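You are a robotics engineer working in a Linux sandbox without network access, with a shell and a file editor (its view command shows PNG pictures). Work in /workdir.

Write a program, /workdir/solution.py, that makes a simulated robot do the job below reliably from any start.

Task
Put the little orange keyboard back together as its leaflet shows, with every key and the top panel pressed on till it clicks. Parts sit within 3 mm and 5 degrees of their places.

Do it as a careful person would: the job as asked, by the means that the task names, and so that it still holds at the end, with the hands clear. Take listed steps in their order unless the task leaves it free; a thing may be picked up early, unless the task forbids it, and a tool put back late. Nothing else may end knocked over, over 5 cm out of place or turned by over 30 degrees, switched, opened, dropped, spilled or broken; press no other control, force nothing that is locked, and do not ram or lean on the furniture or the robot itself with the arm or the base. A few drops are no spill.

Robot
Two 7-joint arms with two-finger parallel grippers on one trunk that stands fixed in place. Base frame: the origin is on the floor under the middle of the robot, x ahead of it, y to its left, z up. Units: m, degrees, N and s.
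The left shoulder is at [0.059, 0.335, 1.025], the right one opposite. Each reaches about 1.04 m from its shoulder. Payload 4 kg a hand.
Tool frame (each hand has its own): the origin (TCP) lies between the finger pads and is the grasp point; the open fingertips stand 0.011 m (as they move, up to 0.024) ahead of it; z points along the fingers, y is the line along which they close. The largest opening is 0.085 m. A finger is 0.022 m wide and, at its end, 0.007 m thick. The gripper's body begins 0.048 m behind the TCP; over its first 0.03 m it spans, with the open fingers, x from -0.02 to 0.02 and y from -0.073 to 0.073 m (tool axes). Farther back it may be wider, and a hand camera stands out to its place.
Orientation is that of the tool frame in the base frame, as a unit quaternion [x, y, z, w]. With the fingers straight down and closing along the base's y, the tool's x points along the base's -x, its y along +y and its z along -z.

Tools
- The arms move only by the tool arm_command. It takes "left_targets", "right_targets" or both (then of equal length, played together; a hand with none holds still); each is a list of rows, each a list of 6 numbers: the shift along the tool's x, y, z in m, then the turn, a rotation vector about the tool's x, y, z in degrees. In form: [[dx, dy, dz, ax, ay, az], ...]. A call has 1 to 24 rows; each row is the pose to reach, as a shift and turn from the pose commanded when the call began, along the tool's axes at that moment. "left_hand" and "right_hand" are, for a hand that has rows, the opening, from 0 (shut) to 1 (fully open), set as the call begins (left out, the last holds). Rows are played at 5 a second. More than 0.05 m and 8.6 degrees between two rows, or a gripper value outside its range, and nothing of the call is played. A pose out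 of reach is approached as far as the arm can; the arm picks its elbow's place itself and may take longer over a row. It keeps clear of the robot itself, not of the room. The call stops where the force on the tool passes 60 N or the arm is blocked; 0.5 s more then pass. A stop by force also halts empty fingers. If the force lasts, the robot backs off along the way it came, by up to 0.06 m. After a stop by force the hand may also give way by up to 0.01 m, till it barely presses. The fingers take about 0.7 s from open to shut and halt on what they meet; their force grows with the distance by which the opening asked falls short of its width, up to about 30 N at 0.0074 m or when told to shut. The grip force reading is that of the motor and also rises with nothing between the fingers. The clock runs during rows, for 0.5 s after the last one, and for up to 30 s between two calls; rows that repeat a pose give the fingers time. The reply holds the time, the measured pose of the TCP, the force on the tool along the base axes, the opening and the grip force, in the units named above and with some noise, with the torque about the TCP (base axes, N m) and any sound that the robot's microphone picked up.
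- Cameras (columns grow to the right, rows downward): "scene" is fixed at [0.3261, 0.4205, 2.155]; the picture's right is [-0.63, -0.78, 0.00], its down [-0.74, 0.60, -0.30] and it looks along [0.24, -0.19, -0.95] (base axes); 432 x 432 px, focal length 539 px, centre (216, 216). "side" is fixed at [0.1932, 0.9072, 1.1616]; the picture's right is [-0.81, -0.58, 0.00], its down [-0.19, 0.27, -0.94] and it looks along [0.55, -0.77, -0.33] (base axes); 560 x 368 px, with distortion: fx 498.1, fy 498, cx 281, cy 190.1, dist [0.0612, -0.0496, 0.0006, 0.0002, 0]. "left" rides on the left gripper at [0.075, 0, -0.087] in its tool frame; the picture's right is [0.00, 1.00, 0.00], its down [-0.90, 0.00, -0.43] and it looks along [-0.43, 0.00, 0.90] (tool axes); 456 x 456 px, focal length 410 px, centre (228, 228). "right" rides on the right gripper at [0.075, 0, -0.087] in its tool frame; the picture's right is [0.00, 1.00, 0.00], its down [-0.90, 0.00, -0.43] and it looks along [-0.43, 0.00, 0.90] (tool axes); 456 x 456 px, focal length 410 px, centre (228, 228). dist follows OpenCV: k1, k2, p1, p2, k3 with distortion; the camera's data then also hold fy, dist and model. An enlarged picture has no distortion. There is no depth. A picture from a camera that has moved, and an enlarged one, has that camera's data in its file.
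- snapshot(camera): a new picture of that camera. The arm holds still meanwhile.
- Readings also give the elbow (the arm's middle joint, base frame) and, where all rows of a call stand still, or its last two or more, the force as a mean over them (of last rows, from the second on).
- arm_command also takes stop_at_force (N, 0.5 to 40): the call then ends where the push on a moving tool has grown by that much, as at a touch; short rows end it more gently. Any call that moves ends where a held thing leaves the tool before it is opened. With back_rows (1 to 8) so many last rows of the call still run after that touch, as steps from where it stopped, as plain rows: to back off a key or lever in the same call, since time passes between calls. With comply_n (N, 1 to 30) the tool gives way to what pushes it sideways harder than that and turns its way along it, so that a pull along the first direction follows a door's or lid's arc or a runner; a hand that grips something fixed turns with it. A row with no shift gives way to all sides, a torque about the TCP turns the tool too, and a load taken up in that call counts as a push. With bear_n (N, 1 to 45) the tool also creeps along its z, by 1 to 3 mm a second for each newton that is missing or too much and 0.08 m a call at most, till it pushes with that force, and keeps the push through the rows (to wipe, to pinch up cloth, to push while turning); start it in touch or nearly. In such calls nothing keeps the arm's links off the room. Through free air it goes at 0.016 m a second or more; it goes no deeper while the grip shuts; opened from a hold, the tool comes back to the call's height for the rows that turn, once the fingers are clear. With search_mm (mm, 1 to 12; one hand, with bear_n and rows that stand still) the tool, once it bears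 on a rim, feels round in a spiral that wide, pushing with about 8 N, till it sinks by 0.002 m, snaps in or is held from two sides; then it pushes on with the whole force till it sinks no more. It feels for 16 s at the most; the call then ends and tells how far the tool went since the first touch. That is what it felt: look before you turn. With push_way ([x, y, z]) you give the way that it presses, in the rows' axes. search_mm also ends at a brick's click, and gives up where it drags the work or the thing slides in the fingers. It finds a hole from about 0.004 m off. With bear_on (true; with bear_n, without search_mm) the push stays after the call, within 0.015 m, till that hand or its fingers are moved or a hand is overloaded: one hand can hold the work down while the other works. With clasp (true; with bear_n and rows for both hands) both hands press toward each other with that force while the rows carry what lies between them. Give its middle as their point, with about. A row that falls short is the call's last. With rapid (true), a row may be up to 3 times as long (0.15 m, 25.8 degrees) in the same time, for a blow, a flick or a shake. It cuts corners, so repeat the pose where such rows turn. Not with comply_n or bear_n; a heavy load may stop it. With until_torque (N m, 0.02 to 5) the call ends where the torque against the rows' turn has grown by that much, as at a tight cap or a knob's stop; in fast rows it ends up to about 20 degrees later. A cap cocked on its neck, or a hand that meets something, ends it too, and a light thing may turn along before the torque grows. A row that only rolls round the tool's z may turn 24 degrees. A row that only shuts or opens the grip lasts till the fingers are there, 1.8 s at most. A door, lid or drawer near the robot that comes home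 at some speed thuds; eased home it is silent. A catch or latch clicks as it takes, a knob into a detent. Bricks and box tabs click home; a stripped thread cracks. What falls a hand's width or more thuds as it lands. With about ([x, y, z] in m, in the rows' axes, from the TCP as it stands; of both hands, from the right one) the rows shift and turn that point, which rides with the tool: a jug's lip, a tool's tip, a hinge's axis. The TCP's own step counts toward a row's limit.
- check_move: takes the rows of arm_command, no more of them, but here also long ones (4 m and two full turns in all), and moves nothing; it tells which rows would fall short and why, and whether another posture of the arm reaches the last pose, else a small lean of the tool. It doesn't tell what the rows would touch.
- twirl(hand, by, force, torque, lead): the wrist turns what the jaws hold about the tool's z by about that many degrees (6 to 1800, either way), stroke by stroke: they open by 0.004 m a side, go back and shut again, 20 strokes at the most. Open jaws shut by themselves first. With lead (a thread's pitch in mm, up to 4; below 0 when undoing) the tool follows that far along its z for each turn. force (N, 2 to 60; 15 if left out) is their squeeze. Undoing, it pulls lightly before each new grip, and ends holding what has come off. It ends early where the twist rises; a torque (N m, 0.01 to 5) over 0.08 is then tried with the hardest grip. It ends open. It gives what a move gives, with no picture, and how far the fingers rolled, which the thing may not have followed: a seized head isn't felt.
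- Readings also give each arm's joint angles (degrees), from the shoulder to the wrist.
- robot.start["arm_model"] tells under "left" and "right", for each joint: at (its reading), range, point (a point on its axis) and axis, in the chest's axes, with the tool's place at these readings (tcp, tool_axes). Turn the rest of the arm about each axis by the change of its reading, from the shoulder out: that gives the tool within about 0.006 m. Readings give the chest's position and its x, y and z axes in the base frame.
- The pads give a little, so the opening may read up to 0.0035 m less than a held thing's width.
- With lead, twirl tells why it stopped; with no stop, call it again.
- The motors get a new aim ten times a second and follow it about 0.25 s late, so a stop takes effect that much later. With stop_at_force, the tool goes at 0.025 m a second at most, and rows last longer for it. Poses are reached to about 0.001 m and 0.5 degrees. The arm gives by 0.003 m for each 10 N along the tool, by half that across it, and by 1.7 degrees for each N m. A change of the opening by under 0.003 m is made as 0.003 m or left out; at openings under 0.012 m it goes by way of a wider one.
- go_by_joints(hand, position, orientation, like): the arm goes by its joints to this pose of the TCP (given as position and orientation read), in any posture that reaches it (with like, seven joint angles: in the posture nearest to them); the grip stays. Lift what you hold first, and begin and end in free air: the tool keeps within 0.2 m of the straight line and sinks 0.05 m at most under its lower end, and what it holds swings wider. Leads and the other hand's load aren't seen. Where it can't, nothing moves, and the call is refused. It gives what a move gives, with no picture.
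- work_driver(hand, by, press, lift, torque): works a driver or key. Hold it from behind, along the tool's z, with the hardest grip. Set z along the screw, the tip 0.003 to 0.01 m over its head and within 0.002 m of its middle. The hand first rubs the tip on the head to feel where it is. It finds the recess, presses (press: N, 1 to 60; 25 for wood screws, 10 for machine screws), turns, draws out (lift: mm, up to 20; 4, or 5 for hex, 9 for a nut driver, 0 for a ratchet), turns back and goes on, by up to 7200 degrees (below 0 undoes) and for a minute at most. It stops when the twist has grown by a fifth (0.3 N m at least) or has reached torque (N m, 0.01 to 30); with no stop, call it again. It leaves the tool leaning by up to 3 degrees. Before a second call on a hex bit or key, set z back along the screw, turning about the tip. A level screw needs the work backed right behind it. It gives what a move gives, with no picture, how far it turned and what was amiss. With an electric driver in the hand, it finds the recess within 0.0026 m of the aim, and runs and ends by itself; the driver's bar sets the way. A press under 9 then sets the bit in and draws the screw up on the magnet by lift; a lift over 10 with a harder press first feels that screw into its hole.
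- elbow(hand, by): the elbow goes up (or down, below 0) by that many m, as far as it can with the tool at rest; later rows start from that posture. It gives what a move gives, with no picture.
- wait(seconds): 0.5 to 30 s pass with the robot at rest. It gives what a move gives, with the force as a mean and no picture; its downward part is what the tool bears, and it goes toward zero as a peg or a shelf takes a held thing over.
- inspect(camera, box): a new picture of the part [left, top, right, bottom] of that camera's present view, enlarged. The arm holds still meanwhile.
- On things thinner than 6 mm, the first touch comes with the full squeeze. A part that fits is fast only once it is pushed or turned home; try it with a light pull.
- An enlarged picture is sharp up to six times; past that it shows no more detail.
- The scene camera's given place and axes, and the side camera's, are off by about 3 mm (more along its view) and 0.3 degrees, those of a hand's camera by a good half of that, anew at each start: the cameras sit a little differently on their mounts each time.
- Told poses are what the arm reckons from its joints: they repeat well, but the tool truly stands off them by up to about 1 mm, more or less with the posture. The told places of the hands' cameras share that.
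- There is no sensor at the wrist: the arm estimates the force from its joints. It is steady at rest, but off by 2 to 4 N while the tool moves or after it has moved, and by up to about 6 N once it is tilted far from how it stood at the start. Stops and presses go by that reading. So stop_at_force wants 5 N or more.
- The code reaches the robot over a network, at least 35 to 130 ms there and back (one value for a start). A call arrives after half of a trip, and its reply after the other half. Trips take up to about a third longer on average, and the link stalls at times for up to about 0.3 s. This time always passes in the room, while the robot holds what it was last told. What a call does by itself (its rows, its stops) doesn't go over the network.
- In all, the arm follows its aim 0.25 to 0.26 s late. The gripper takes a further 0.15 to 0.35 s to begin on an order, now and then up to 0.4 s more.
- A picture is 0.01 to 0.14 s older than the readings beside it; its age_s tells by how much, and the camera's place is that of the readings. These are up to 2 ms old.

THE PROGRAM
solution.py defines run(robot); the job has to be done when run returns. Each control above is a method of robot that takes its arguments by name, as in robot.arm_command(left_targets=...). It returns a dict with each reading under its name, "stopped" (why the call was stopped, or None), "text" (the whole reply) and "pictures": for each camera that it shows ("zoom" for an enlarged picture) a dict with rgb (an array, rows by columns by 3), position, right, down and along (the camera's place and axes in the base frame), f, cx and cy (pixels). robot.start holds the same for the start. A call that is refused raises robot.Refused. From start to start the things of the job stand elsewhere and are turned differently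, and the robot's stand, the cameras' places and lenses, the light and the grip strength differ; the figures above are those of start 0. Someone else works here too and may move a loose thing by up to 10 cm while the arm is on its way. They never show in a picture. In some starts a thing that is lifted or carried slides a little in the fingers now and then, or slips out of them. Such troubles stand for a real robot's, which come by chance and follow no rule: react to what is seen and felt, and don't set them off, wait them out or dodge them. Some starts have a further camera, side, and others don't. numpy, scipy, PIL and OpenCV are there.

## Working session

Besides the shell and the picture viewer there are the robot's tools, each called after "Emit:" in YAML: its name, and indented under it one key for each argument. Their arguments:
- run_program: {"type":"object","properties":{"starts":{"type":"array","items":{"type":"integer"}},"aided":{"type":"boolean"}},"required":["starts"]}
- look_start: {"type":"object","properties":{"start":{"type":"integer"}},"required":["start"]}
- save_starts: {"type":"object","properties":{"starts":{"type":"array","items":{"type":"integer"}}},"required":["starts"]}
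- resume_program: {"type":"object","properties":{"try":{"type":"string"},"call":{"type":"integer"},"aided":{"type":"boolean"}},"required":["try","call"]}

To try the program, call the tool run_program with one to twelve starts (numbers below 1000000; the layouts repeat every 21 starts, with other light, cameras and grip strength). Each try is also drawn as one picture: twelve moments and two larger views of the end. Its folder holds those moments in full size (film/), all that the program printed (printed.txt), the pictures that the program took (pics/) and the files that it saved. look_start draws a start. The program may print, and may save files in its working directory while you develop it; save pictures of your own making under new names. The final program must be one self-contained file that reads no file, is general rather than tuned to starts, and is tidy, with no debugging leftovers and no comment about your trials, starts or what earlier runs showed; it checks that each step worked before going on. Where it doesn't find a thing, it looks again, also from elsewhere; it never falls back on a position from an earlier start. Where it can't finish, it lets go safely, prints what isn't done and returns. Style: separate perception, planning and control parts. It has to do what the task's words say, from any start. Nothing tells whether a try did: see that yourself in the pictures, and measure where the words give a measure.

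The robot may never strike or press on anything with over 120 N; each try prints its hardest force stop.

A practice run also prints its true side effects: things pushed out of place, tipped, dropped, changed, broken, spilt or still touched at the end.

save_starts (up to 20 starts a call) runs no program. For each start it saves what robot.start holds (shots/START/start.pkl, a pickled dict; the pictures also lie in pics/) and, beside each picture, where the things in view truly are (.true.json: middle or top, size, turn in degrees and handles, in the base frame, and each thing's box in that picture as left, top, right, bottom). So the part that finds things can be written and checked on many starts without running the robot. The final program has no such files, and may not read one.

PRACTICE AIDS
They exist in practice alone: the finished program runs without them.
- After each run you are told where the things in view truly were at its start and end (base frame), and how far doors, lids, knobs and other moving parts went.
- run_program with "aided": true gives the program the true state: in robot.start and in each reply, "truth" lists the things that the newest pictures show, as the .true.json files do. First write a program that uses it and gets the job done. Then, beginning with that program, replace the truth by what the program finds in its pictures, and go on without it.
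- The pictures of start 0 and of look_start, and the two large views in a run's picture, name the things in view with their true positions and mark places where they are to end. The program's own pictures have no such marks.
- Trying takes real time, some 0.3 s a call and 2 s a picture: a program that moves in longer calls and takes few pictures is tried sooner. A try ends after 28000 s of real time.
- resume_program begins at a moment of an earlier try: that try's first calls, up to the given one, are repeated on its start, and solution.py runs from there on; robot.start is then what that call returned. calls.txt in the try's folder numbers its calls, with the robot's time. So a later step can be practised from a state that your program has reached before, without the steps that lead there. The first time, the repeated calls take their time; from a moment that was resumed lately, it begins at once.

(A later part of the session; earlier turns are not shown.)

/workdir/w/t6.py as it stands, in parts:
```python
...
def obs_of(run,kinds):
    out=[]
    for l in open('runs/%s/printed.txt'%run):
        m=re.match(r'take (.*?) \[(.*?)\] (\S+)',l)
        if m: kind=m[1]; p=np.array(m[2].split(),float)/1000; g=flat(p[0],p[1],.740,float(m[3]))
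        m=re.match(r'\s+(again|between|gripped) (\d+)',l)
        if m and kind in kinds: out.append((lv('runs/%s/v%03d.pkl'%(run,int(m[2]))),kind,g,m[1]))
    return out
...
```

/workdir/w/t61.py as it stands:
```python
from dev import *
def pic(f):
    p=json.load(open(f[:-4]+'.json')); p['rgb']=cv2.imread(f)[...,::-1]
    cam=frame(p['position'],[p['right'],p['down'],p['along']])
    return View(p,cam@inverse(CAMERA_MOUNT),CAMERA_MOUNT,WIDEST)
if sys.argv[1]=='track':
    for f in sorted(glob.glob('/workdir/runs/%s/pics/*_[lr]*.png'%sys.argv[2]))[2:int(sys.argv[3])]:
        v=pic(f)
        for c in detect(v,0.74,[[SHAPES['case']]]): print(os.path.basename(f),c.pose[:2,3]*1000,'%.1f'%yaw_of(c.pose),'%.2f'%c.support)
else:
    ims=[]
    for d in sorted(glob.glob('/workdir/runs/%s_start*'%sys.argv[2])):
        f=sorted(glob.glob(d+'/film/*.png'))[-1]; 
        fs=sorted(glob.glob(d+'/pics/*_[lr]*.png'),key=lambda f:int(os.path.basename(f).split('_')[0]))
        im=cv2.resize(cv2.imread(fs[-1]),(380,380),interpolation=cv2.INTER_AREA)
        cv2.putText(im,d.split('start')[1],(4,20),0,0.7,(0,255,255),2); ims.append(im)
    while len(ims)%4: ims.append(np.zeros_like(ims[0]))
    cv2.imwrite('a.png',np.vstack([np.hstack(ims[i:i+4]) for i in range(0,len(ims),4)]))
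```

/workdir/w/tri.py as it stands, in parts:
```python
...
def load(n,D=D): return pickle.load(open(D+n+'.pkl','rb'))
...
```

View /workdir/w/a.png

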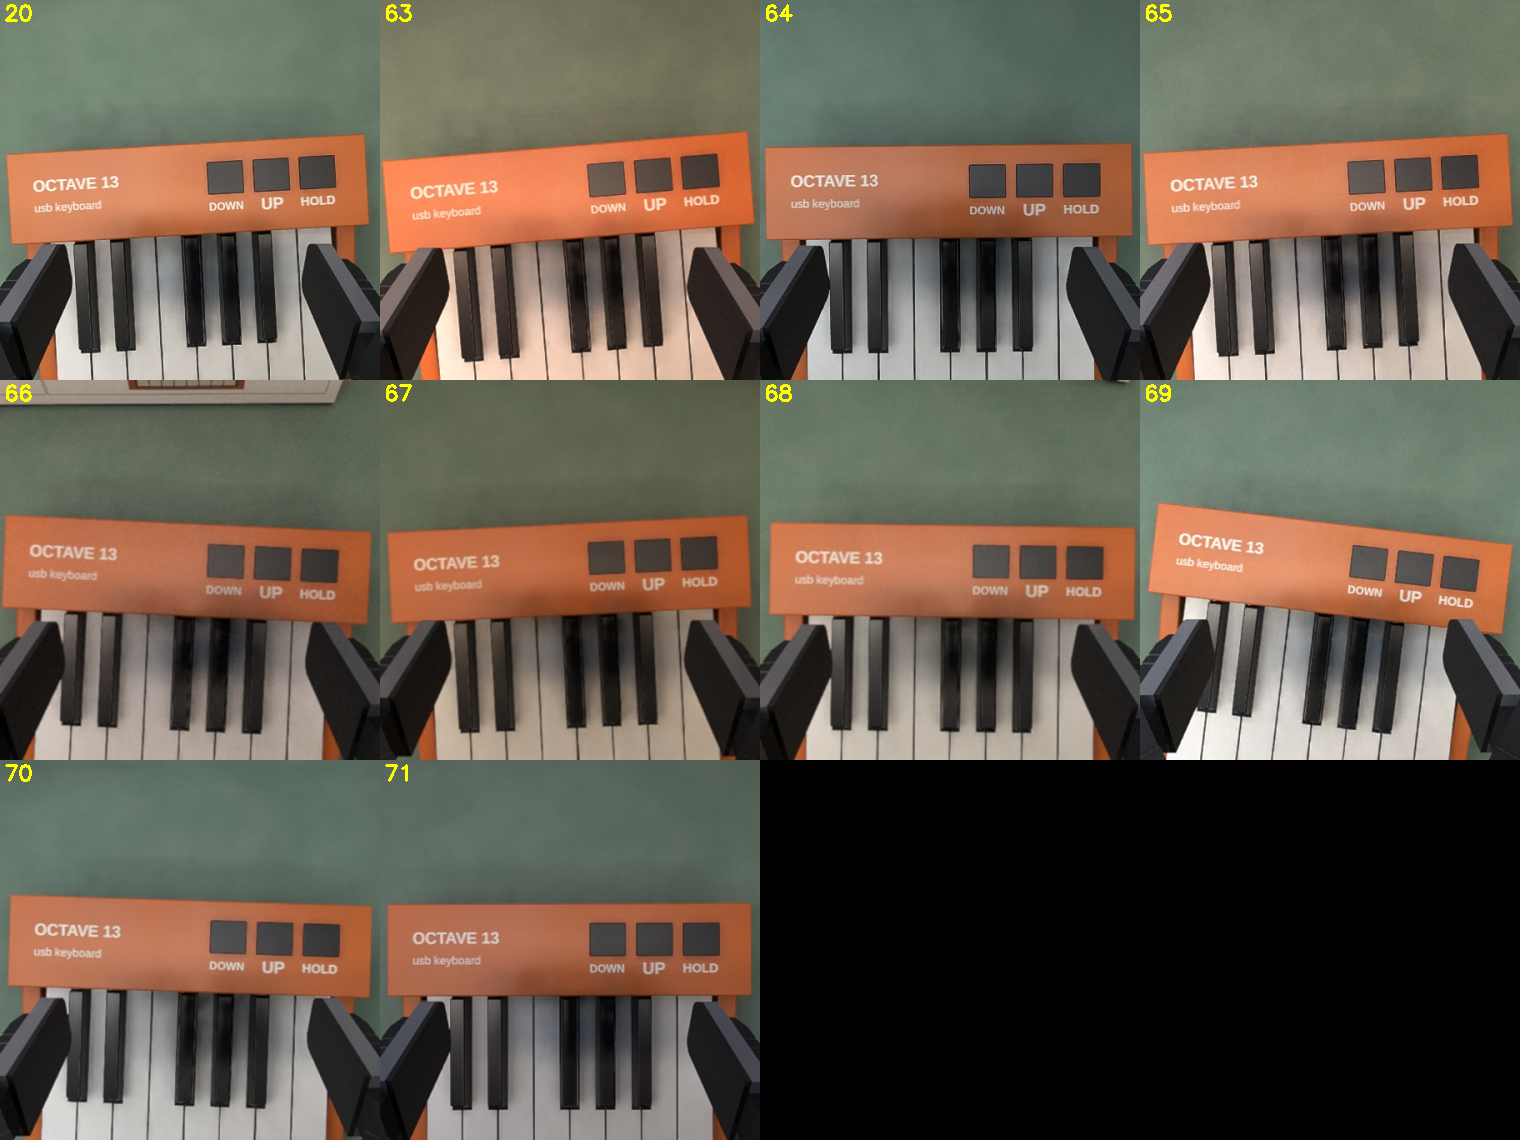

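Emit:
run_program:
  starts: [72,73,74,75,76,77,78,79,80,81,82]

```text
start 72: the program ran to its end; ended at 839 s after 606 calls; force stops 0; side effects: none; picture: runs/055_start72/film.png
truly, at the start (base frame, m): keyboard case middle [0.694, 0.097, 0.764], turned -82.0 degrees; contact board middle [0.846, 0.358, 0.745], turned -106.0 degrees; black key middle [0.731, 0.469, 0.753], turned -82.0 degrees; black key middle [0.619, 0.517, 0.753], turned -104.0 degrees; black key middle [0.702, -0.277, 0.753], turned -77.0 degrees; black key middle [0.706, -0.32, 0.753], turned -97.0 degrees; black key middle [0.684, -0.388, 0.753], turned -117.0 degrees; white key middle [0.723, -0.131, 0.748], turned -90.0 degrees; white key middle [0.711, 0.251, 0.748], turned -85.0 degrees; white key middle [0.717, 0.353, 0.748], turned -91.0 degrees; white key middle [0.684, 0.417, 0.748], turned -87.0 degrees; white key middle [0.707, -0.07, 0.748], turned -84.0 degrees; white key middle [0.697, -0.222, 0.748], turned -82.0 degrees; white key middle [0.707, -0.172, 0.748], turned -90.0 degrees; white key middle [0.685, 0.306, 0.748], turned -93.0 degrees; top panel middle [0.852, -0.189, 0.749], turned -84.0 degrees
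truly, at the end (base frame, m): keyboard case middle [0.696, 0.096, 0.764], turned -82.0 degrees; contact board middle [0.701, 0.097, 0.753], turned 98.0 degrees; black key middle [0.694, 0.167, 0.773], turned -82.0 degrees; black key middle [0.697, 0.144, 0.773], turned -82.0 degrees; black key middle [0.704, 0.097, 0.773], turned -82.0 degrees; black key middle [0.707, 0.074, 0.773], turned -82.0 degrees; black key middle [0.71, 0.051, 0.773], turned -82.0 degrees; white key middle [0.679, 0.105, 0.768], turned -82.0 degrees; white key middle [0.672, 0.152, 0.768], turned -82.0 degrees; white key middle [0.675, 0.129, 0.768], turned -82.0 degrees; white key middle [0.669, 0.175, 0.768], turned -82.0 degrees; white key middle [0.682, 0.082, 0.768], turned -82.0 degrees; white key middle [0.685, 0.059, 0.768], turned -82.0 degrees; white key middle [0.689, 0.036, 0.768], turned -82.0 degrees; white key middle [0.692, 0.012, 0.768], turned -82.0 degrees; top panel middle [0.76, 0.105, 0.787], turned -82.0 degrees

start 73: the program ran to its end; ended at 723 s after 556 calls; force stops 0; side effects: none; picture: runs/055_start73/film.png
truly, at the start (base frame, m): keyboard case middle [0.695, 0.085, 0.764], turned -95.0 degrees; contact board middle [0.871, 0.296, 0.745], turned -69.0 degrees; black key middle [0.667, 0.475, 0.753], turned -89.0 degrees; black key middle [0.75, 0.543, 0.753], turned -124.0 degrees; black key middle [0.804, -0.246, 0.753], turned -84.0 degrees; black key middle [0.625, -0.3, 0.753], turned -69.0 degrees; black key middle [0.602, -0.38, 0.753], turned -102.0 degrees; white key middle [0.718, -0.12, 0.748], turned -87.0 degrees; white key middle [0.717, 0.25, 0.748], turned -99.0 degrees; white key middle [0.656, 0.366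, 0.748], turned -95.0 degrees; white key middle [0.729, 0.425, 0.748], turned -83.0 degrees; white key middle [0.698, -0.068, 0.748], turned -98.0 degrees; white key middle [0.658, -0.226, 0.748], turned -77.0 degrees; white key middle [0.731, -0.165, 0.748], turned -90.0 degrees; white key middle [0.69, 0.301, 0.748], turned -88.0 degrees; top panel middle [0.851, -0.044, 0.749], turned -90.0 degrees
truly, at the end (base frame, m): keyboard case middle [0.696, 0.086, 0.764], turned -95.0 degrees; contact board middle [0.701, 0.085, 0.753], turned -95.0 degrees; black key middle [0.71, 0.155, 0.773], turned -95.0 degrees; black key middle [0.7, 0.038, 0.773], turned -95.0 degrees; black key middle [0.708, 0.132, 0.773], turned -95.0 degrees; black key middle [0.704, 0.085, 0.773], turned -95.0 degrees; black key middle [0.702, 0.061, 0.773], turned -95.0 degrees; white key middle [0.682, 0.099, 0.768], turned -95.0 degrees; white key middle [0.677, 0.052, 0.768], turned -95.0 degrees; white key middle [0.684, 0.122, 0.768], turned -95.0 degrees; white key middle [0.688, 0.169, 0.768], turned -95.0 degrees; white key middle [0.686, 0.145, 0.768], turned -95.0 degrees; white key middle [0.679, 0.075, 0.768], turned -95.0 degrees; white key middle [0.675, 0.028, 0.768], turned -95.0 degrees; white key middle [0.673, 0.005, 0.768], turned -95.0 degrees; top panel middle [0.76, 0.08, 0.787], turned -95.0 degrees

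start 74: the program ran to its end; ended at 817 s after 606 calls; force stops 0; side effects: none; picture: runs/055_start74/film.png
truly, at the start (base frame, m): keyboard case middle [0.724, 0.107, 0.764], turned -93.0 degrees; contact board middle [0.859, 0.324, 0.745], turned -87.0 degrees; black key middle [0.71, 0.473, 0.753], turned -89.0 degrees; black key middle [0.751, 0.549, 0.753], turned -78.0 degrees; black key middle [0.667, -0.28, 0.753], turned -81.0 degrees; black key middle [0.727, -0.325, 0.753], turned -98.0 degrees; black key middle [0.735, -0.366, 0.753], turned -93.0 degrees; white key middle [0.704, -0.122, 0.748], turned -87.0 degrees; white key middle [0.72, 0.258, 0.748], turned -88.0 degrees; white key middle [0.719, 0.357, 0.748], turned -103.0 degrees; white key middle [0.683, 0.419, 0.748], turned -83.0 degrees; white key middle [0.693, -0.059, 0.748], turned -85.0 degrees; white key middle [0.624, -0.24, 0.748], turned -91.0 degrees; white key middle [0.739, -0.19, 0.748], turned -93.0 degrees; white key middle [0.664, 0.299, 0.748], turned -91.0 degrees; top panel middle [0.873, -0.134, 0.749], turned -89.0 degrees
truly, at the end (base frame, m): keyboard case middle [0.71, 0.106, 0.764], turned -93.0 degrees; contact board middle [0.715, 0.107, 0.753], turned -93.0 degrees; black key middle [0.721, 0.176, 0.773], turned -93.0 degrees; black key middle [0.72, 0.153, 0.773], turned -93.0 degrees; black key middle [0.718, 0.106, 0.773], turned -93.0 degrees; black key middle [0.716, 0.082, 0.773], turned -93.0 degrees; black key middle [0.715, 0.059, 0.773], turned -93.0 degrees; white key middle [0.695, 0.119, 0.768], turned -93.0 degrees; white key middle [0.692, 0.072, 0.768], turned -93.0 degrees; white key middle [0.696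, 0.142, 0.768], turned -93.0 degrees; white key middle [0.698, 0.189, 0.768], turned -93.0 degrees; white key middle [0.697, 0.166, 0.768], turned -93.0 degrees; white key middle [0.693, 0.095, 0.768], turned -93.0 degrees; white key middle [0.691, 0.048, 0.768], turned -93.0 degrees; white key middle [0.69, 0.025, 0.768], turned -93.0 degrees; top panel middle [0.774, 0.103, 0.787], turned -93.0 degrees
Trying again: the board doesn't lie as it did.

start 75: the program ran to its end; ended at 766 s after 570 calls; force stops 0; side effects: none; picture: runs/055_start75/film.png
truly, at the start (base frame, m): keyboard case middle [0.719, 0.096, 0.764], turned -95.0 degrees; contact board middle [0.883, 0.35, 0.745], turned -89.0 degrees; black key middle [0.822, 0.508, 0.753], turned -56.0 degrees; black key middle [0.713, 0.56, 0.753], turned -90.0 degrees; black key middle [0.664, -0.282, 0.753], turned -80.0 degrees; black key middle [0.679, -0.331, 0.753], turned -88.0 degrees; black key middle [0.703, -0.389, 0.753], turned -82.0 degrees; white key middle [0.691, -0.129, 0.748], turned -90.0 degrees; white key middle [0.743, 0.257, 0.748], turned -87.0 degrees; white key middle [0.689, 0.361, 0.748], turned -86.0 degrees; white key middle [0.642, 0.428, 0.748], turned -89.0 degrees; white key middle [0.723, -0.063, 0.748], turned -90.0 degrees; white key middle [0.698, -0.224, 0.748], turned -86.0 degrees; white key middle [0.711, -0.172, 0.748], turned -90.0 degrees; white key middle [0.636, 0.314, 0.748], turned -93.0 degrees; top panel middle [0.858, -0.174, 0.749], turned -97.0 degrees
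truly, at the end (base frame, m): keyboard case middle [0.72, 0.096, 0.764], turned -95.0 degrees; contact board middle [0.725, 0.096, 0.753], turned 85.0 degrees; black key middle [0.734, 0.166, 0.773], turned -96.0 degrees; black key middle [0.732, 0.142, 0.773], turned -95.0 degrees; black key middle [0.728, 0.095, 0.773], turned -95.0 degrees; black key middle [0.726, 0.072, 0.773], turned -95.0 degrees; black key middle [0.724, 0.049, 0.773], turned -95.0 degrees; white key middle [0.706, 0.109, 0.768], turned -95.0 degrees; white key middle [0.71, 0.156, 0.768], turned -95.0 degrees; white key middle [0.699, 0.039, 0.768], turned -95.0 degrees; white key middle [0.712, 0.179, 0.768], turned -95.0 degrees; white key middle [0.703, 0.086, 0.768], turned -95.0 degrees; white key middle [0.701, 0.062, 0.768], turned -95.0 degrees; white key middle [0.708, 0.133, 0.768], turned -95.0 degrees; white key middle [0.697, 0.016, 0.768], turned -95.0 degrees; top panel middle [0.784, 0.09, 0.787], turned -95.0 degrees

start 76: the program ran to its end; ended at 824 s after 592 calls; force stops 0; side effects: none; picture: runs/055_start76/film.png
truly, at the start (base frame, m): keyboard case middle [0.693, 0.094, 0.764], turned -96.0 degrees; contact board middle [0.855, 0.245, 0.745], turned -93.0 degrees; black key middle [0.848, 0.424, 0.753], turned -64.0 degrees; black key middle [0.715, 0.529, 0.753], turned -125.0 degrees; black key middle [0.684, -0.288, 0.753], turned -90.0 degrees; black key middle [0.721, -0.317, 0.753], turned -90.0 degrees; black key middle [0.658, -0.376, 0.753], turned -79.0 degrees; white key middle [0.711, -0.117, 0.748], turned -91.0 degrees; white key middle [0.611, 0.241, 0.748], turned -92.0 degrees; white key middle [0.697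, 0.352, 0.748], turned -87.0 degrees; white key middle [0.654, 0.422, 0.748], turned -94.0 degrees; white key middle [0.727, -0.073, 0.748], turned -88.0 degrees; white key middle [0.701, -0.23, 0.748], turned -96.0 degrees; white key middle [0.697, -0.166, 0.748], turned -86.0 degrees; white key middle [0.666, 0.288, 0.748], turned -88.0 degrees; top panel middle [0.869, -0.144, 0.749], turned -97.0 degrees
truly, at the end (base frame, m): keyboard case middle [0.694, 0.094, 0.764], turned -96.0 degrees; contact board middle [0.699, 0.093, 0.753], turned -96.0 degrees; black key middle [0.709, 0.163, 0.773], turned -95.0 degrees; black key middle [0.706, 0.14, 0.773], turned -95.0 degrees; black key middle [0.702, 0.093, 0.773], turned -95.0 degrees; black key middle [0.7, 0.069, 0.773], turned -96.0 degrees; black key middle [0.697, 0.046, 0.773], turned -96.0 degrees; white key middle [0.68, 0.107, 0.768], turned -96.0 degrees; white key middle [0.675, 0.06, 0.768], turned -96.0 degrees; white key middle [0.682, 0.13, 0.768], turned -95.0 degrees; white key middle [0.687, 0.177, 0.768], turned -96.0 degrees; white key middle [0.684, 0.154, 0.768], turned -95.0 degrees; white key middle [0.677, 0.083, 0.768], turned -95.0 degrees; white key middle [0.673, 0.037, 0.768], turned -95.0 degrees; white key middle [0.67, 0.013, 0.768], turned -96.0 degrees; top panel middle [0.758, 0.087, 0.787], turned -96.0 degrees
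Trying again: the D key doesn't lie as it did.

start 77: the program ran to its end; ended at 799 s after 589 calls; force stops 0; side effects: none; picture: runs/055_start77/film.png
truly, at the start (base frame, m): keyboard case middle [0.7, 0.079, 0.764], turned -90.0 degrees; contact board middle [0.843, 0.339, 0.745], turned -103.0 degrees; black key middle [0.651, 0.454, 0.753], turned -94.0 degrees; black key middle [0.647, 0.555, 0.753], turned -89.0 degrees; black key middle [0.679, -0.288, 0.753], turned -96.0 degrees; black key middle [0.651, -0.332, 0.753], turned -91.0 degrees; black key middle [0.753, -0.406, 0.753], turned -70.0 degrees; white key middle [0.711, -0.118, 0.748], turned -97.0 degrees; white key middle [0.713, 0.241, 0.748], turned -83.0 degrees; white key middle [0.721, 0.353, 0.748], turned -97.0 degrees; white key middle [0.698, 0.404, 0.748], turned -93.0 degrees; white key middle [0.682, -0.062, 0.748], turned -93.0 degrees; white key middle [0.69, -0.23, 0.748], turned -79.0 degrees; white key middle [0.73, -0.172, 0.748], turned -87.0 degrees; white key middle [0.717, 0.295, 0.748], turned -87.0 degrees; top panel middle [0.867, -0.213, 0.749], turned -98.0 degrees
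truly, at the end (base frame, m): keyboard case middle [0.701, 0.079, 0.764], turned -90.0 degrees; contact board middle [0.706, 0.079, 0.753], turned 90.0 degrees; black key middle [0.709, 0.15, 0.773], turned -90.0 degrees; black key middle [0.709, 0.032, 0.773], turned -90.0 degrees; black key middle [0.709, 0.126, 0.773], turned -90.0 degrees; black key middle [0.709, 0.079, 0.773], turned -90.0 degrees; black key middle [0.709, 0.056, 0.773], turned -90.0 degrees; white key middle [0.685, 0.161, 0.768], turned -90.0 degrees; white key middle [0.685, 0.138, 0.768], turned -90.0 degrees; white key middle [0.685, 0.114, 0.768], turned -90.0 degrees; white key middle [0.685, 0.091, 0.768], turned -90.0 degrees; white key middle [0.686, 0.044, 0.768], turned -90.0 degrees; white key middle [0.686, 0.067, 0.768], turned -90.0 degrees; white key middle [0.686, 0.02, 0.768], turned -90.0 degrees; white key middle [0.686, -0.003, 0.768], turned -90.0 degrees; top panel middle [0.766, 0.08, 0.787], turned -90.0 degrees

start 78: the program ran to its end; ended at 801 s after 579 calls; force stops 0; side effects: none; picture: runs/055_start78/film.png
truly, at the start (base frame, m): keyboard case middle [0.669, 0.094, 0.764], turned -101.0 degrees; contact board middle [0.837, 0.312, 0.745], turned -87.0 degrees; black key middle [0.664, 0.47, 0.753], turned -102.0 degrees; black key middle [0.766, 0.546, 0.753], turned -92.0 degrees; black key middle [0.704, -0.286, 0.753], turned -96.0 degrees; black key middle [0.751, -0.334, 0.753], turned -93.0 degrees; black key middle [0.757, -0.38, 0.753], turned -70.0 degrees; white key middle [0.659, -0.123, 0.748], turned -95.0 degrees; white key middle [0.711, 0.256, 0.748], turned -86.0 degrees; white key middle [0.7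, 0.355, 0.748], turned -92.0 degrees; white key middle [0.717, 0.415, 0.748], turned -94.0 degrees; white key middle [0.722, -0.07, 0.748], turned -94.0 degrees; white key middle [0.709, -0.238, 0.748], turned -86.0 degrees; white key middle [0.689, -0.189, 0.748], turned -89.0 degrees; white key middle [0.708, 0.301, 0.748], turned -88.0 degrees; top panel middle [0.843, -0.193, 0.749], turned -88.0 degrees
truly, at the end (base frame, m): keyboard case middle [0.669, 0.094, 0.764], turned -101.0 degrees; contact board middle [0.674, 0.094, 0.753], turned -101.0 degrees; black key middle [0.691, 0.162, 0.773], turned -101.0 degrees; black key middle [0.686, 0.139, 0.773], turned -101.0 degrees; black key middle [0.677, 0.093, 0.773], turned -101.0 degrees; black key middle [0.672, 0.07, 0.773], turned -101.0 degrees; black key middle [0.668, 0.047, 0.773], turned -101.0 degrees; white key middle [0.656, 0.109, 0.768], turned -101.0 degrees; white key middle [0.665, 0.155, 0.768], turned -101.0 degrees; white key middle [0.661, 0.132, 0.768], turned -101.0 degrees; white key middle [0.67, 0.178, 0.768], turned -101.0 degrees; white key middle [0.652, 0.086, 0.768], turned -101.0 degrees; white key middle [0.647, 0.063, 0.768], turned -101.0 degrees; white key middle [0.643, 0.04, 0.768], turned -101.0 degrees; white key middle [0.638, 0.017, 0.768], turned -101.0 degrees; top panel middle [0.732, 0.082, 0.787], turned -101.0 degrees

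start 79: the program ran to its end; ended at 800 s after 584 calls; force stops 0; side effects: none; picture: runs/055_start79/film.png
truly, at the start (base frame, m): keyboard case middle [0.727, 0.09, 0.764], turned -86.0 degrees; contact board middle [0.932, 0.347, 0.745], turned -99.0 degrees; black key middle [0.83, 0.476, 0.753], turned -91.0 degrees; black key middle [0.631, 0.523, 0.753], turned -85.0 degrees; black key middle [0.721, -0.287, 0.753], turned -87.0 degrees; black key middle [0.592, -0.263, 0.753], turned -92.0 degrees; black key middle [0.581, -0.389, 0.753], turned -105.0 degrees; white key middle [0.653, -0.128, 0.748], turned -95.0 degrees; white key middle [0.714, 0.241, 0.748], turned -90.0 degrees; white key middle [0.708, 0.359, 0.748], turned -91.0 degrees; white key middle [0.609, 0.4, 0.748], turned -90.0 degrees; white key middle [0.652, -0.068, 0.748], turned -88.0 degrees; white key middle [0.713, -0.222, 0.748], turned -85.0 degrees; white key middle [0.711, -0.172, 0.748], turned -90.0 degrees; white key middle [0.664, 0.299, 0.748], turned -94.0 degrees; top panel middle [0.844, -0.162, 0.749], turned -92.0 degrees
truly, at the end (base frame, m): keyboard case middle [0.727, 0.09, 0.764], turned -86.0 degrees; contact board middle [0.733, 0.09, 0.753], turned 94.0 degrees; black key middle [0.731, 0.161, 0.773], turned -86.0 degrees; black key middle [0.732, 0.138, 0.773], turned -86.0 degrees; black key middle [0.735, 0.091, 0.773], turned -86.0 degrees; black key middle [0.737, 0.067, 0.773], turned -86.0 degrees; black key middle [0.739, 0.044, 0.773], turned -86.0 degrees; white key middle [0.711, 0.101, 0.768], turned -86.0 degrees; white key middle [0.708, 0.148, 0.768], turned -86.0 degrees; white key middle [0.709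, 0.124, 0.768], turned -86.0 degrees; white key middle [0.706, 0.171, 0.768], turned -86.0 degrees; white key middle [0.713, 0.077, 0.768], turned -86.0 degrees; white key middle [0.714, 0.054, 0.768], turned -86.0 degrees; white key middle [0.716, 0.03, 0.768], turned -86.0 degrees; white key middle [0.717, 0.007, 0.768], turned -86.0 degrees; top panel middle [0.792, 0.094, 0.787], turned -86.0 degrees

start 80: the program ran to its end; ended at 791 s after 570 calls; force stops 0; side effects: none; picture: runs/055_start80/film.png
truly, at the start (base frame, m): keyboard case middle [0.673, 0.087, 0.764], turned -86.0 degrees; contact board middle [0.86, 0.37, 0.745], turned -94.0 degrees; black key middle [0.733, 0.469, 0.753], turned -77.0 degrees; black key middle [0.757, 0.556, 0.753], turned -79.0 degrees; black key middle [0.738, -0.276, 0.753], turned -99.0 degrees; black key middle [0.687, -0.319, 0.753], turned -79.0 degrees; black key middle [0.651, -0.367, 0.753], turned -78.0 degrees; white key middle [0.712, -0.114, 0.748], turned -88.0 degrees; white key middle [0.66, 0.253, 0.748], turned -82.0 degrees; white key middle [0.674, 0.366, 0.748], turned -86.0 degrees; white key middle [0.685, 0.419, 0.748], turned -96.0 degrees; white key middle [0.681, -0.07, 0.748], turned -92.0 degrees; white key middle [0.695, -0.219, 0.748], turned -89.0 degrees; white key middle [0.711, -0.172, 0.748], turned -90.0 degrees; white key middle [0.715, 0.303, 0.748], turned -89.0 degrees; top panel middle [0.885, -0.21, 0.749], turned -118.0 degrees
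truly, at the end (base frame, m): keyboard case middle [0.674, 0.087, 0.764], turned -86.0 degrees; contact board middle [0.679, 0.087, 0.753], turned 94.0 degrees; black key middle [0.676, 0.158, 0.773], turned -86.0 degrees; black key middle [0.685, 0.04, 0.773], turned -86.0 degrees; black key middle [0.678, 0.134, 0.773], turned -86.0 degrees; black key middle [0.682, 0.087, 0.773], turned -86.0 degrees; black key middle [0.683, 0.064, 0.773], turned -86.0 degrees; white key middle [0.657, 0.097, 0.768], turned -86.0 degrees; white key middle [0.654, 0.144, 0.768], turned -85.0 degrees; white key middle [0.655, 0.121, 0.768], turned -85.0 degrees; white key middle [0.652, 0.167, 0.768], turned -85.0 degrees; white key middle [0.659, 0.074, 0.768], turned -85.0 degrees; white key middle [0.661, 0.05, 0.768], turned -86.0 degrees; white key middle [0.663, 0.027, 0.768], turned -85.0 degrees; white key middle [0.664, 0.003, 0.768], turned -85.0 degrees; top panel middle [0.738, 0.092, 0.787], turned -86.0 degrees
Trying again: the C key doesn't lie as it did.

start 81: the program ran to its end; ended at 790 s after 564 calls; force stops 0; side effects: none; picture: runs/055_start81/film.png
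truly, at the start (base frame, m): keyboard case middle [0.695, 0.097, 0.764], turned -96.0 degrees; contact board middle [0.872, 0.299, 0.745], turned -91.0 degrees; black key middle [0.582, 0.491, 0.753], turned -112.0 degrees; black key middle [0.75, 0.502, 0.753], turned -85.0 degrees; black key middle [0.73, -0.29, 0.753], turned -89.0 degrees; black key middle [0.691, -0.325, 0.753], turned -98.0 degrees; black key middle [0.671, -0.38, 0.753], turned -102.0 degrees; white key middle [0.62, -0.116, 0.748], turned -93.0 degrees; white key middle [0.652, 0.254, 0.748], turned -87.0 degrees; white key middle [0.76, 0.36, 0.748], turned -95.0 degrees; white key middle [0.681, 0.425, 0.748], turned -86.0 degrees; white key middle [0.736, -0.061, 0.748], turned -82.0 degrees; white key middle [0.656, -0.224, 0.748], turned -95.0 degrees; white key middle [0.702, -0.168, 0.748], turned -94.0 degrees; white key middle [0.698, 0.308, 0.748], turned -84.0 degrees; top panel middle [0.861, -0.171, 0.749], turned -85.0 degrees
truly, at the end (base frame, m): keyboard case middle [0.697, 0.097, 0.764], turned -97.0 degrees; contact board middle [0.702, 0.097, 0.753], turned 84.0 degrees; black key middle [0.71, 0.143, 0.773], turned -97.0 degrees; black key middle [0.713, 0.166, 0.773], turned -97.0 degrees; black key middle [0.705, 0.096, 0.773], turned -97.0 degrees; black key middle [0.702, 0.073, 0.773], turned -97.0 degrees; black key middle [0.699, 0.049, 0.773], turned -97.0 degrees; white key middle [0.683, 0.11, 0.768], turned -97.0 degrees; white key middle [0.688, 0.157, 0.768], turned -96.0 degrees; white key middle [0.685, 0.134, 0.768], turned -96.0 degrees; white key middle [0.691, 0.18, 0.768], turned -97.0 degrees; white key middle [0.68, 0.087, 0.768], turned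 -97.0 degrees; white key middle [0.677, 0.064, 0.768], turned -97.0 degrees; white key middle [0.675, 0.04, 0.768], turned -97.0 degrees; white key middle [0.672, 0.017, 0.768], turned -97.0 degrees; top panel middle [0.761, 0.09, 0.787], turned -97.0 degrees

start 82: the program ran to its end; ended at 872 s after 615 calls; force stops 0; side effects: none; picture: runs/055_start82/film.png
truly, at the start (base frame, m): keyboard case middle [0.731, 0.091, 0.764], turned -101.0 degrees; contact board middle [0.826, 0.374, 0.745], turned -92.0 degrees; black key middle [0.652, 0.466, 0.753], turned -82.0 degrees; black key middle [0.603, 0.529, 0.753], turned -76.0 degrees; black key middle [0.679, -0.268, 0.753], turned -92.0 degrees; black key middle [0.684, -0.301, 0.753], turned -92.0 degrees; black key middle [0.674, -0.358, 0.753], turned -71.0 degrees; white key middle [0.714, -0.123, 0.748], turned -87.0 degrees; white key middle [0.729, 0.25, 0.748], turned -91.0 degrees; white key middle [0.634, 0.359, 0.748], turned -85.0 degrees; white key middle [0.72, 0.413, 0.748], turned -87.0 degrees; white key middle [0.7, -0.067, 0.748], turned -90.0 degrees; white key middle [0.698, -0.219, 0.748], turned -86.0 degrees; white key middle [0.717, -0.175, 0.748], turned -90.0 degrees; white key middle [0.705, 0.295, 0.748], turned -92.0 degrees; top panel middle [0.846, -0.17, 0.749], turned -85.0 degrees
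truly, at the end (base frame, m): keyboard case middle [0.725, 0.092, 0.764], turned -102.0 degrees; contact board middle [0.73, 0.092, 0.753], turned 79.0 degrees; black key middle [0.747, 0.16, 0.773], turned -102.0 degrees; black key middle [0.742, 0.137, 0.773], turned -102.0 degrees; black key middle [0.728, 0.067, 0.773], turned -102.0 degrees; black key middle [0.723, 0.044, 0.773], turned -101.0 degrees; black key middle [0.733, 0.091, 0.773], turned -102.0 degrees; white key middle [0.712, 0.107, 0.768], turned -102.0 degrees; white key middle [0.721, 0.153, 0.768], turned -102.0 degrees; white key middle [0.717, 0.13, 0.768], turned -102.0 degrees; white key middle [0.726, 0.176, 0.768], turned -102.0 degrees; white key middle [0.707, 0.084, 0.768], turned -102.0 degrees; white key middle [0.703, 0.061, 0.768], turned -102.0 degrees; white key middle [0.698, 0.038, 0.768], turned -102.0 degrees; white key middle [0.693, 0.015, 0.768], turned -101.0 degrees; top panel middle [0.788, 0.079, 0.787], turned -102.0 degrees
Trying again: the E key left the fingers.
```

```bash
cd /workdir; md5sum solution.py w/bak/final_1.py runs/055_start82/solution.py; grep -H . runs/05[45]_start*/printed.txt | sed 's/runs\///; s/\/printed.txt//'
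cat > w/t62.py <<'EOF'
# true end places as reported (mm): start | case x y turn | board | 5 black | 8 white | panel
import numpy as np
from scipy.optimize import linear_sum_assignment
T='''20|662 101 -87|667 101|667 172 668 148 670 101 672 78 673 54|646 112 644 159 645 135 643 182 648 88 649 65 650 41 651 18|727 104
63|675 90 -86|681 91|678 161 680 137 683 91 687 44 685 67|659 100 655 147 657 124 654 171 661 77 663 54 665 30 666 7|740 95
64|714 81 -89|720 81|721 151 722 81 722 128 723 34 723 57|699 92 698 139 698 116 698 163 699 69 699 45 700 22 700 -2|779 82
65|698 85 -87|704 86|702 156 709 39 704 133 706 86 708 62|682 96 685 49 681 120 678 167 680 143 684 73 686 26 688 2|763 89
66|702 104 -92|707 104|713 174 712 150 709 80 710 103 708 56|687 116 689 163 688 140 690 187 686 93 685 69 684 46 683 22|766 101
67|689 84 -87|695 84|694 155 695 131 697 84 698 61 699 37|673 95 671 142 672 119 670 165 675 48 674 72 676 25 677 1|754 87
68|704 82 -91|709 82|713 152 711 35 712 129 712 82 711 58|688 94 689 141 687 23 689 164 688 70 688 47 689 117 687 0|768 81
69|680 97 -97|685 97|696 166 693 142 688 96 685 73 682 49|674 180 671 157 669 134 666 110 663 87 660 64 658 40 655 17|744 89
70|690 80 -92|695 81|700 151 697 33 700 127 698 80 697 57|675 93 676 140 676 116 677 163 674 69 673 46 673 22 672 -1|755 78
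71|704 109 -90|709 109|712 179 712 62 712 156 712 85 712 109|688 121 688 74 688 144 688 191 688 168 688 97 688 50 688 27|768 109
72|696 96 -82|701 97|694 167 697 144 704 97 707 74 710 51|679 105 672 152 675 129 669 175 682 82 685 59 689 36 692 12|760 105
73|696 86 -95|701 85|710 155 700 38 708 132 704 85 702 61|682 99 677 52 684 122 688 169 686 145 679 75 675 28 673 5|760 80
74|710 106 -93|715 107|721 176 720 153 718 106 716 82 715 59|695 119 692 72 696 142 698 189 697 166 693 95 691 48 690 25|774 103
75|720 96 -95|725 96|734 166 732 142 728 95 726 72 724 49|706 109 710 156 699 39 712 179 703 86 701 62 708 133 697 16|784 90
76|694 94 -96|699 93|709 163 706 140 702 93 700 69 697 46|680 107 675 60 682 130 687 177 684 154 677 83 673 37 670 13|758 87
77|701 79 -90|706 79|709 150 709 32 709 126 709 79 709 56|685 161 685 138 685 114 685 91 686 44 686 67 686 20 686 -3|766 80
78|669 94 -101|674 94|691 162 686 139 677 93 672 70 668 47|656 109 665 155 661 132 670 178 652 86 647 63 643 40 638 17|732 82
79|727 90 -86|733 90|731 161 732 138 735 91 737 67 739 44|711 101 708 148 709 124 706 171 713 77 714 54 716 30 717 7|792 94
80|674 87 -86|679 87|676 158 685 40 678 134 682 87 683 64|657 97 654 144 655 121 652 167 659 74 661 50 663 27 664 3|738 92
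81|697 97 -97|702 97|710 143 713 166 705 96 702 73 699 49|683 110 688 157 685 134 691 180 680 87 677 64 675 40 672 17|761 90
82|725 92 -102|730 92|747 160 742 137 728 67 723 44 733 91|712 107 721 153 717 130 726 176 707 84 703 61 698 38 693 15|788 79'''
P=[[(5.2,0)],[(8,(3-n)*23.6) for n in (0,1,3,4,5)],[(-15.5,(3.5-n)*23.6) for n in range(8)],[(64.5,0)]]
out=[]
for l in T.splitlines():
    s,c,*g=l.split('|'); x,y,a=map(float,c.split()); w=0
    for q,p in zip(g,P):
        q=np.array(q.split(),float).reshape(-1,2)@[1,1j]; q=(q-x-1j*y)*np.exp(-1j*np.radians(a+90))
        D=np.abs(q[:,None]-np.array(p)@[1,1j]); w=max(w,D[linear_sum_assignment(D)].max())
    out.append('%s:%.1f'%(s,w))
print('worst offset, mm',*out)
EOF
python3 w/t62.py; cd w; rm -f a.png; python3 t61.py ends 055; python3 - <<'EOF'
import cv2
a=cv2.imread('/workdir/w/a.png'); b=cv2.resize(cv2.imread('/workdir/runs/054_start20/pics/035_left.png'),(380,380),interpolation=cv2.INTER_AREA)
cv2.putText(b,'20, after table touch',(4,20),0,0.7,(0,255,255),2); a[-380:,-380:]=b; cv2.imwrite('/workdir/w/a.png',a)
EOF
```

```text
709e8c22e2f8c244f1fb2cf53f350475  solution.py
709e8c22e2f8c244f1fb2cf53f350475  w/bak/final_1.py
709e8c22e2f8c244f1fb2cf53f350475  runs/055_start82/solution.py
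054_start20:Trying again: the board left the fingers.
054_start63:Trying again: the C key doesn't lie as it did.
054_start64:Trying again: the board doesn't lie as it did.
054_start64:Trying again: the black key doesn't lie as it did.
054_start69:Trying again: the C key left the fingers.
054_start70:Trying again: the black key left the fingers.
054_start71:Trying again: the black key left the fingers.
054_start71:Trying again: the black key doesn't lie as it did.
055_start74:Trying again: the board doesn't lie as it did.
055_start76:Trying again: the D key doesn't lie as it did.
055_start80:Trying again: the C key doesn't lie as it did.
055_start82:Trying again: the E key left the fingers.
worst offset, mm 20:1.0 63:1.3 64:1.0 65:1.2 66:1.0 67:1.0 68:1.3 69:1.1 70:1.2 71:0.8 72:0.8 73:1.2 74:1.3 75:1.0 76:1.0 77:1.1 78:1.1 79:1.0 80:1.5 81:1.1 82:1.1[ WARN:0@0.056] global loadsave.cpp:275 findDecoder imread_('/workdir/runs/054_start20/pics/035_left.png'): can't open/read file: check file path/integrity
Traceback (most recent call last):
  File "<stdin>", line 2, in <module>
cv2.error: OpenCV(4.12.0) /io/opencv/modules/imgproc/src/resize.cpp:4208: error: (-215:Assertion failed) !ssize.empty() in function 'resize'
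```

View /workdir/w/a.png

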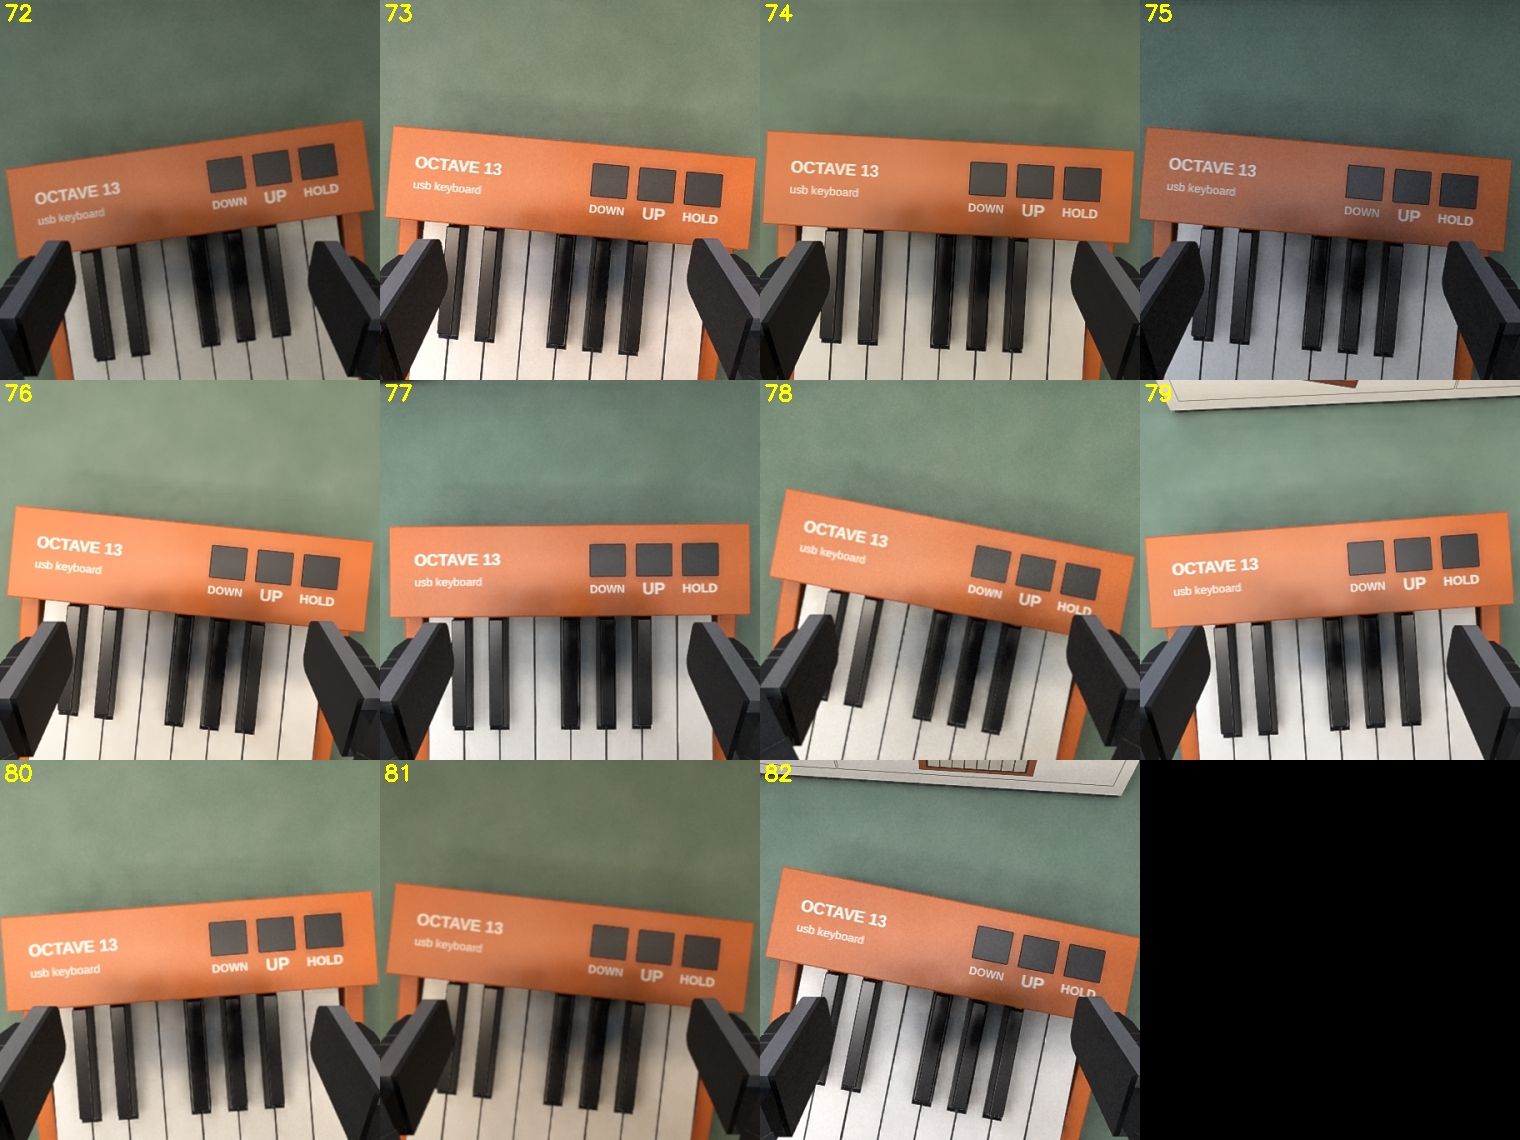

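```bash
cd /workdir/w; ls ../runs/054_start20/pics | grep png | sed -n 5,20p | tr '\n' ' '; rm -f a.png; python3 - <<'EOF'
import cv2,glob,numpy as np,os,json
fs=[f for f in sorted(glob.glob('/workdir/runs/054_start20/pics/*_[lr]*.png')) if not os.path.basename(f).startswith('000')]
ims=[]
for f in (fs[0],fs[6],fs[7]):
    im=cv2.imread(f); cv2.putText(im,os.path.basename(f),(4,20),0,0.7,(0,255,255),2); ims.append(im); print(f,json.load(open(f[:-4]+'.json'))['position'])
ims.append(cv2.resize(cv2.imread('/workdir/runs/054_start20/film/02_81s.png'),(456,456)))
cv2.imwrite('a.png',np.hstack(ims))
EOF
```

```text
009_left.png 012_left.png 015_left.png 021_right.png 024_right.png 035_right.png 047_left.png 051_left.png 054_left.png 057_left.png 063_right.png 065_right.png 078_left.png 081_left.png 085_left.png 089_left.png /workdir/runs/054_start20/pics/009_left.png [0.7401, 0.0809, 1.1899]
/workdir/runs/054_start20/pics/047_left.png [0.581, 0.2005, 1.0981]
/workdir/runs/054_start20/pics/051_left.png [0.7396, 0.0809, 1.19]
```

View /workdir/w/a.png

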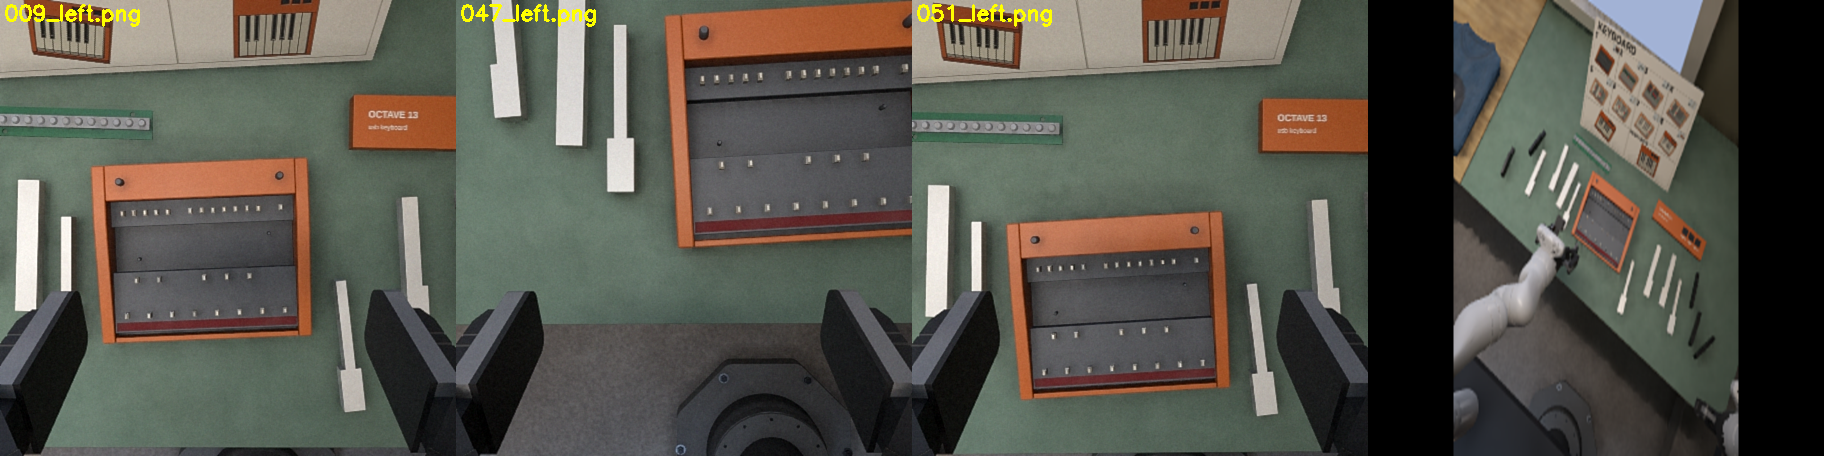

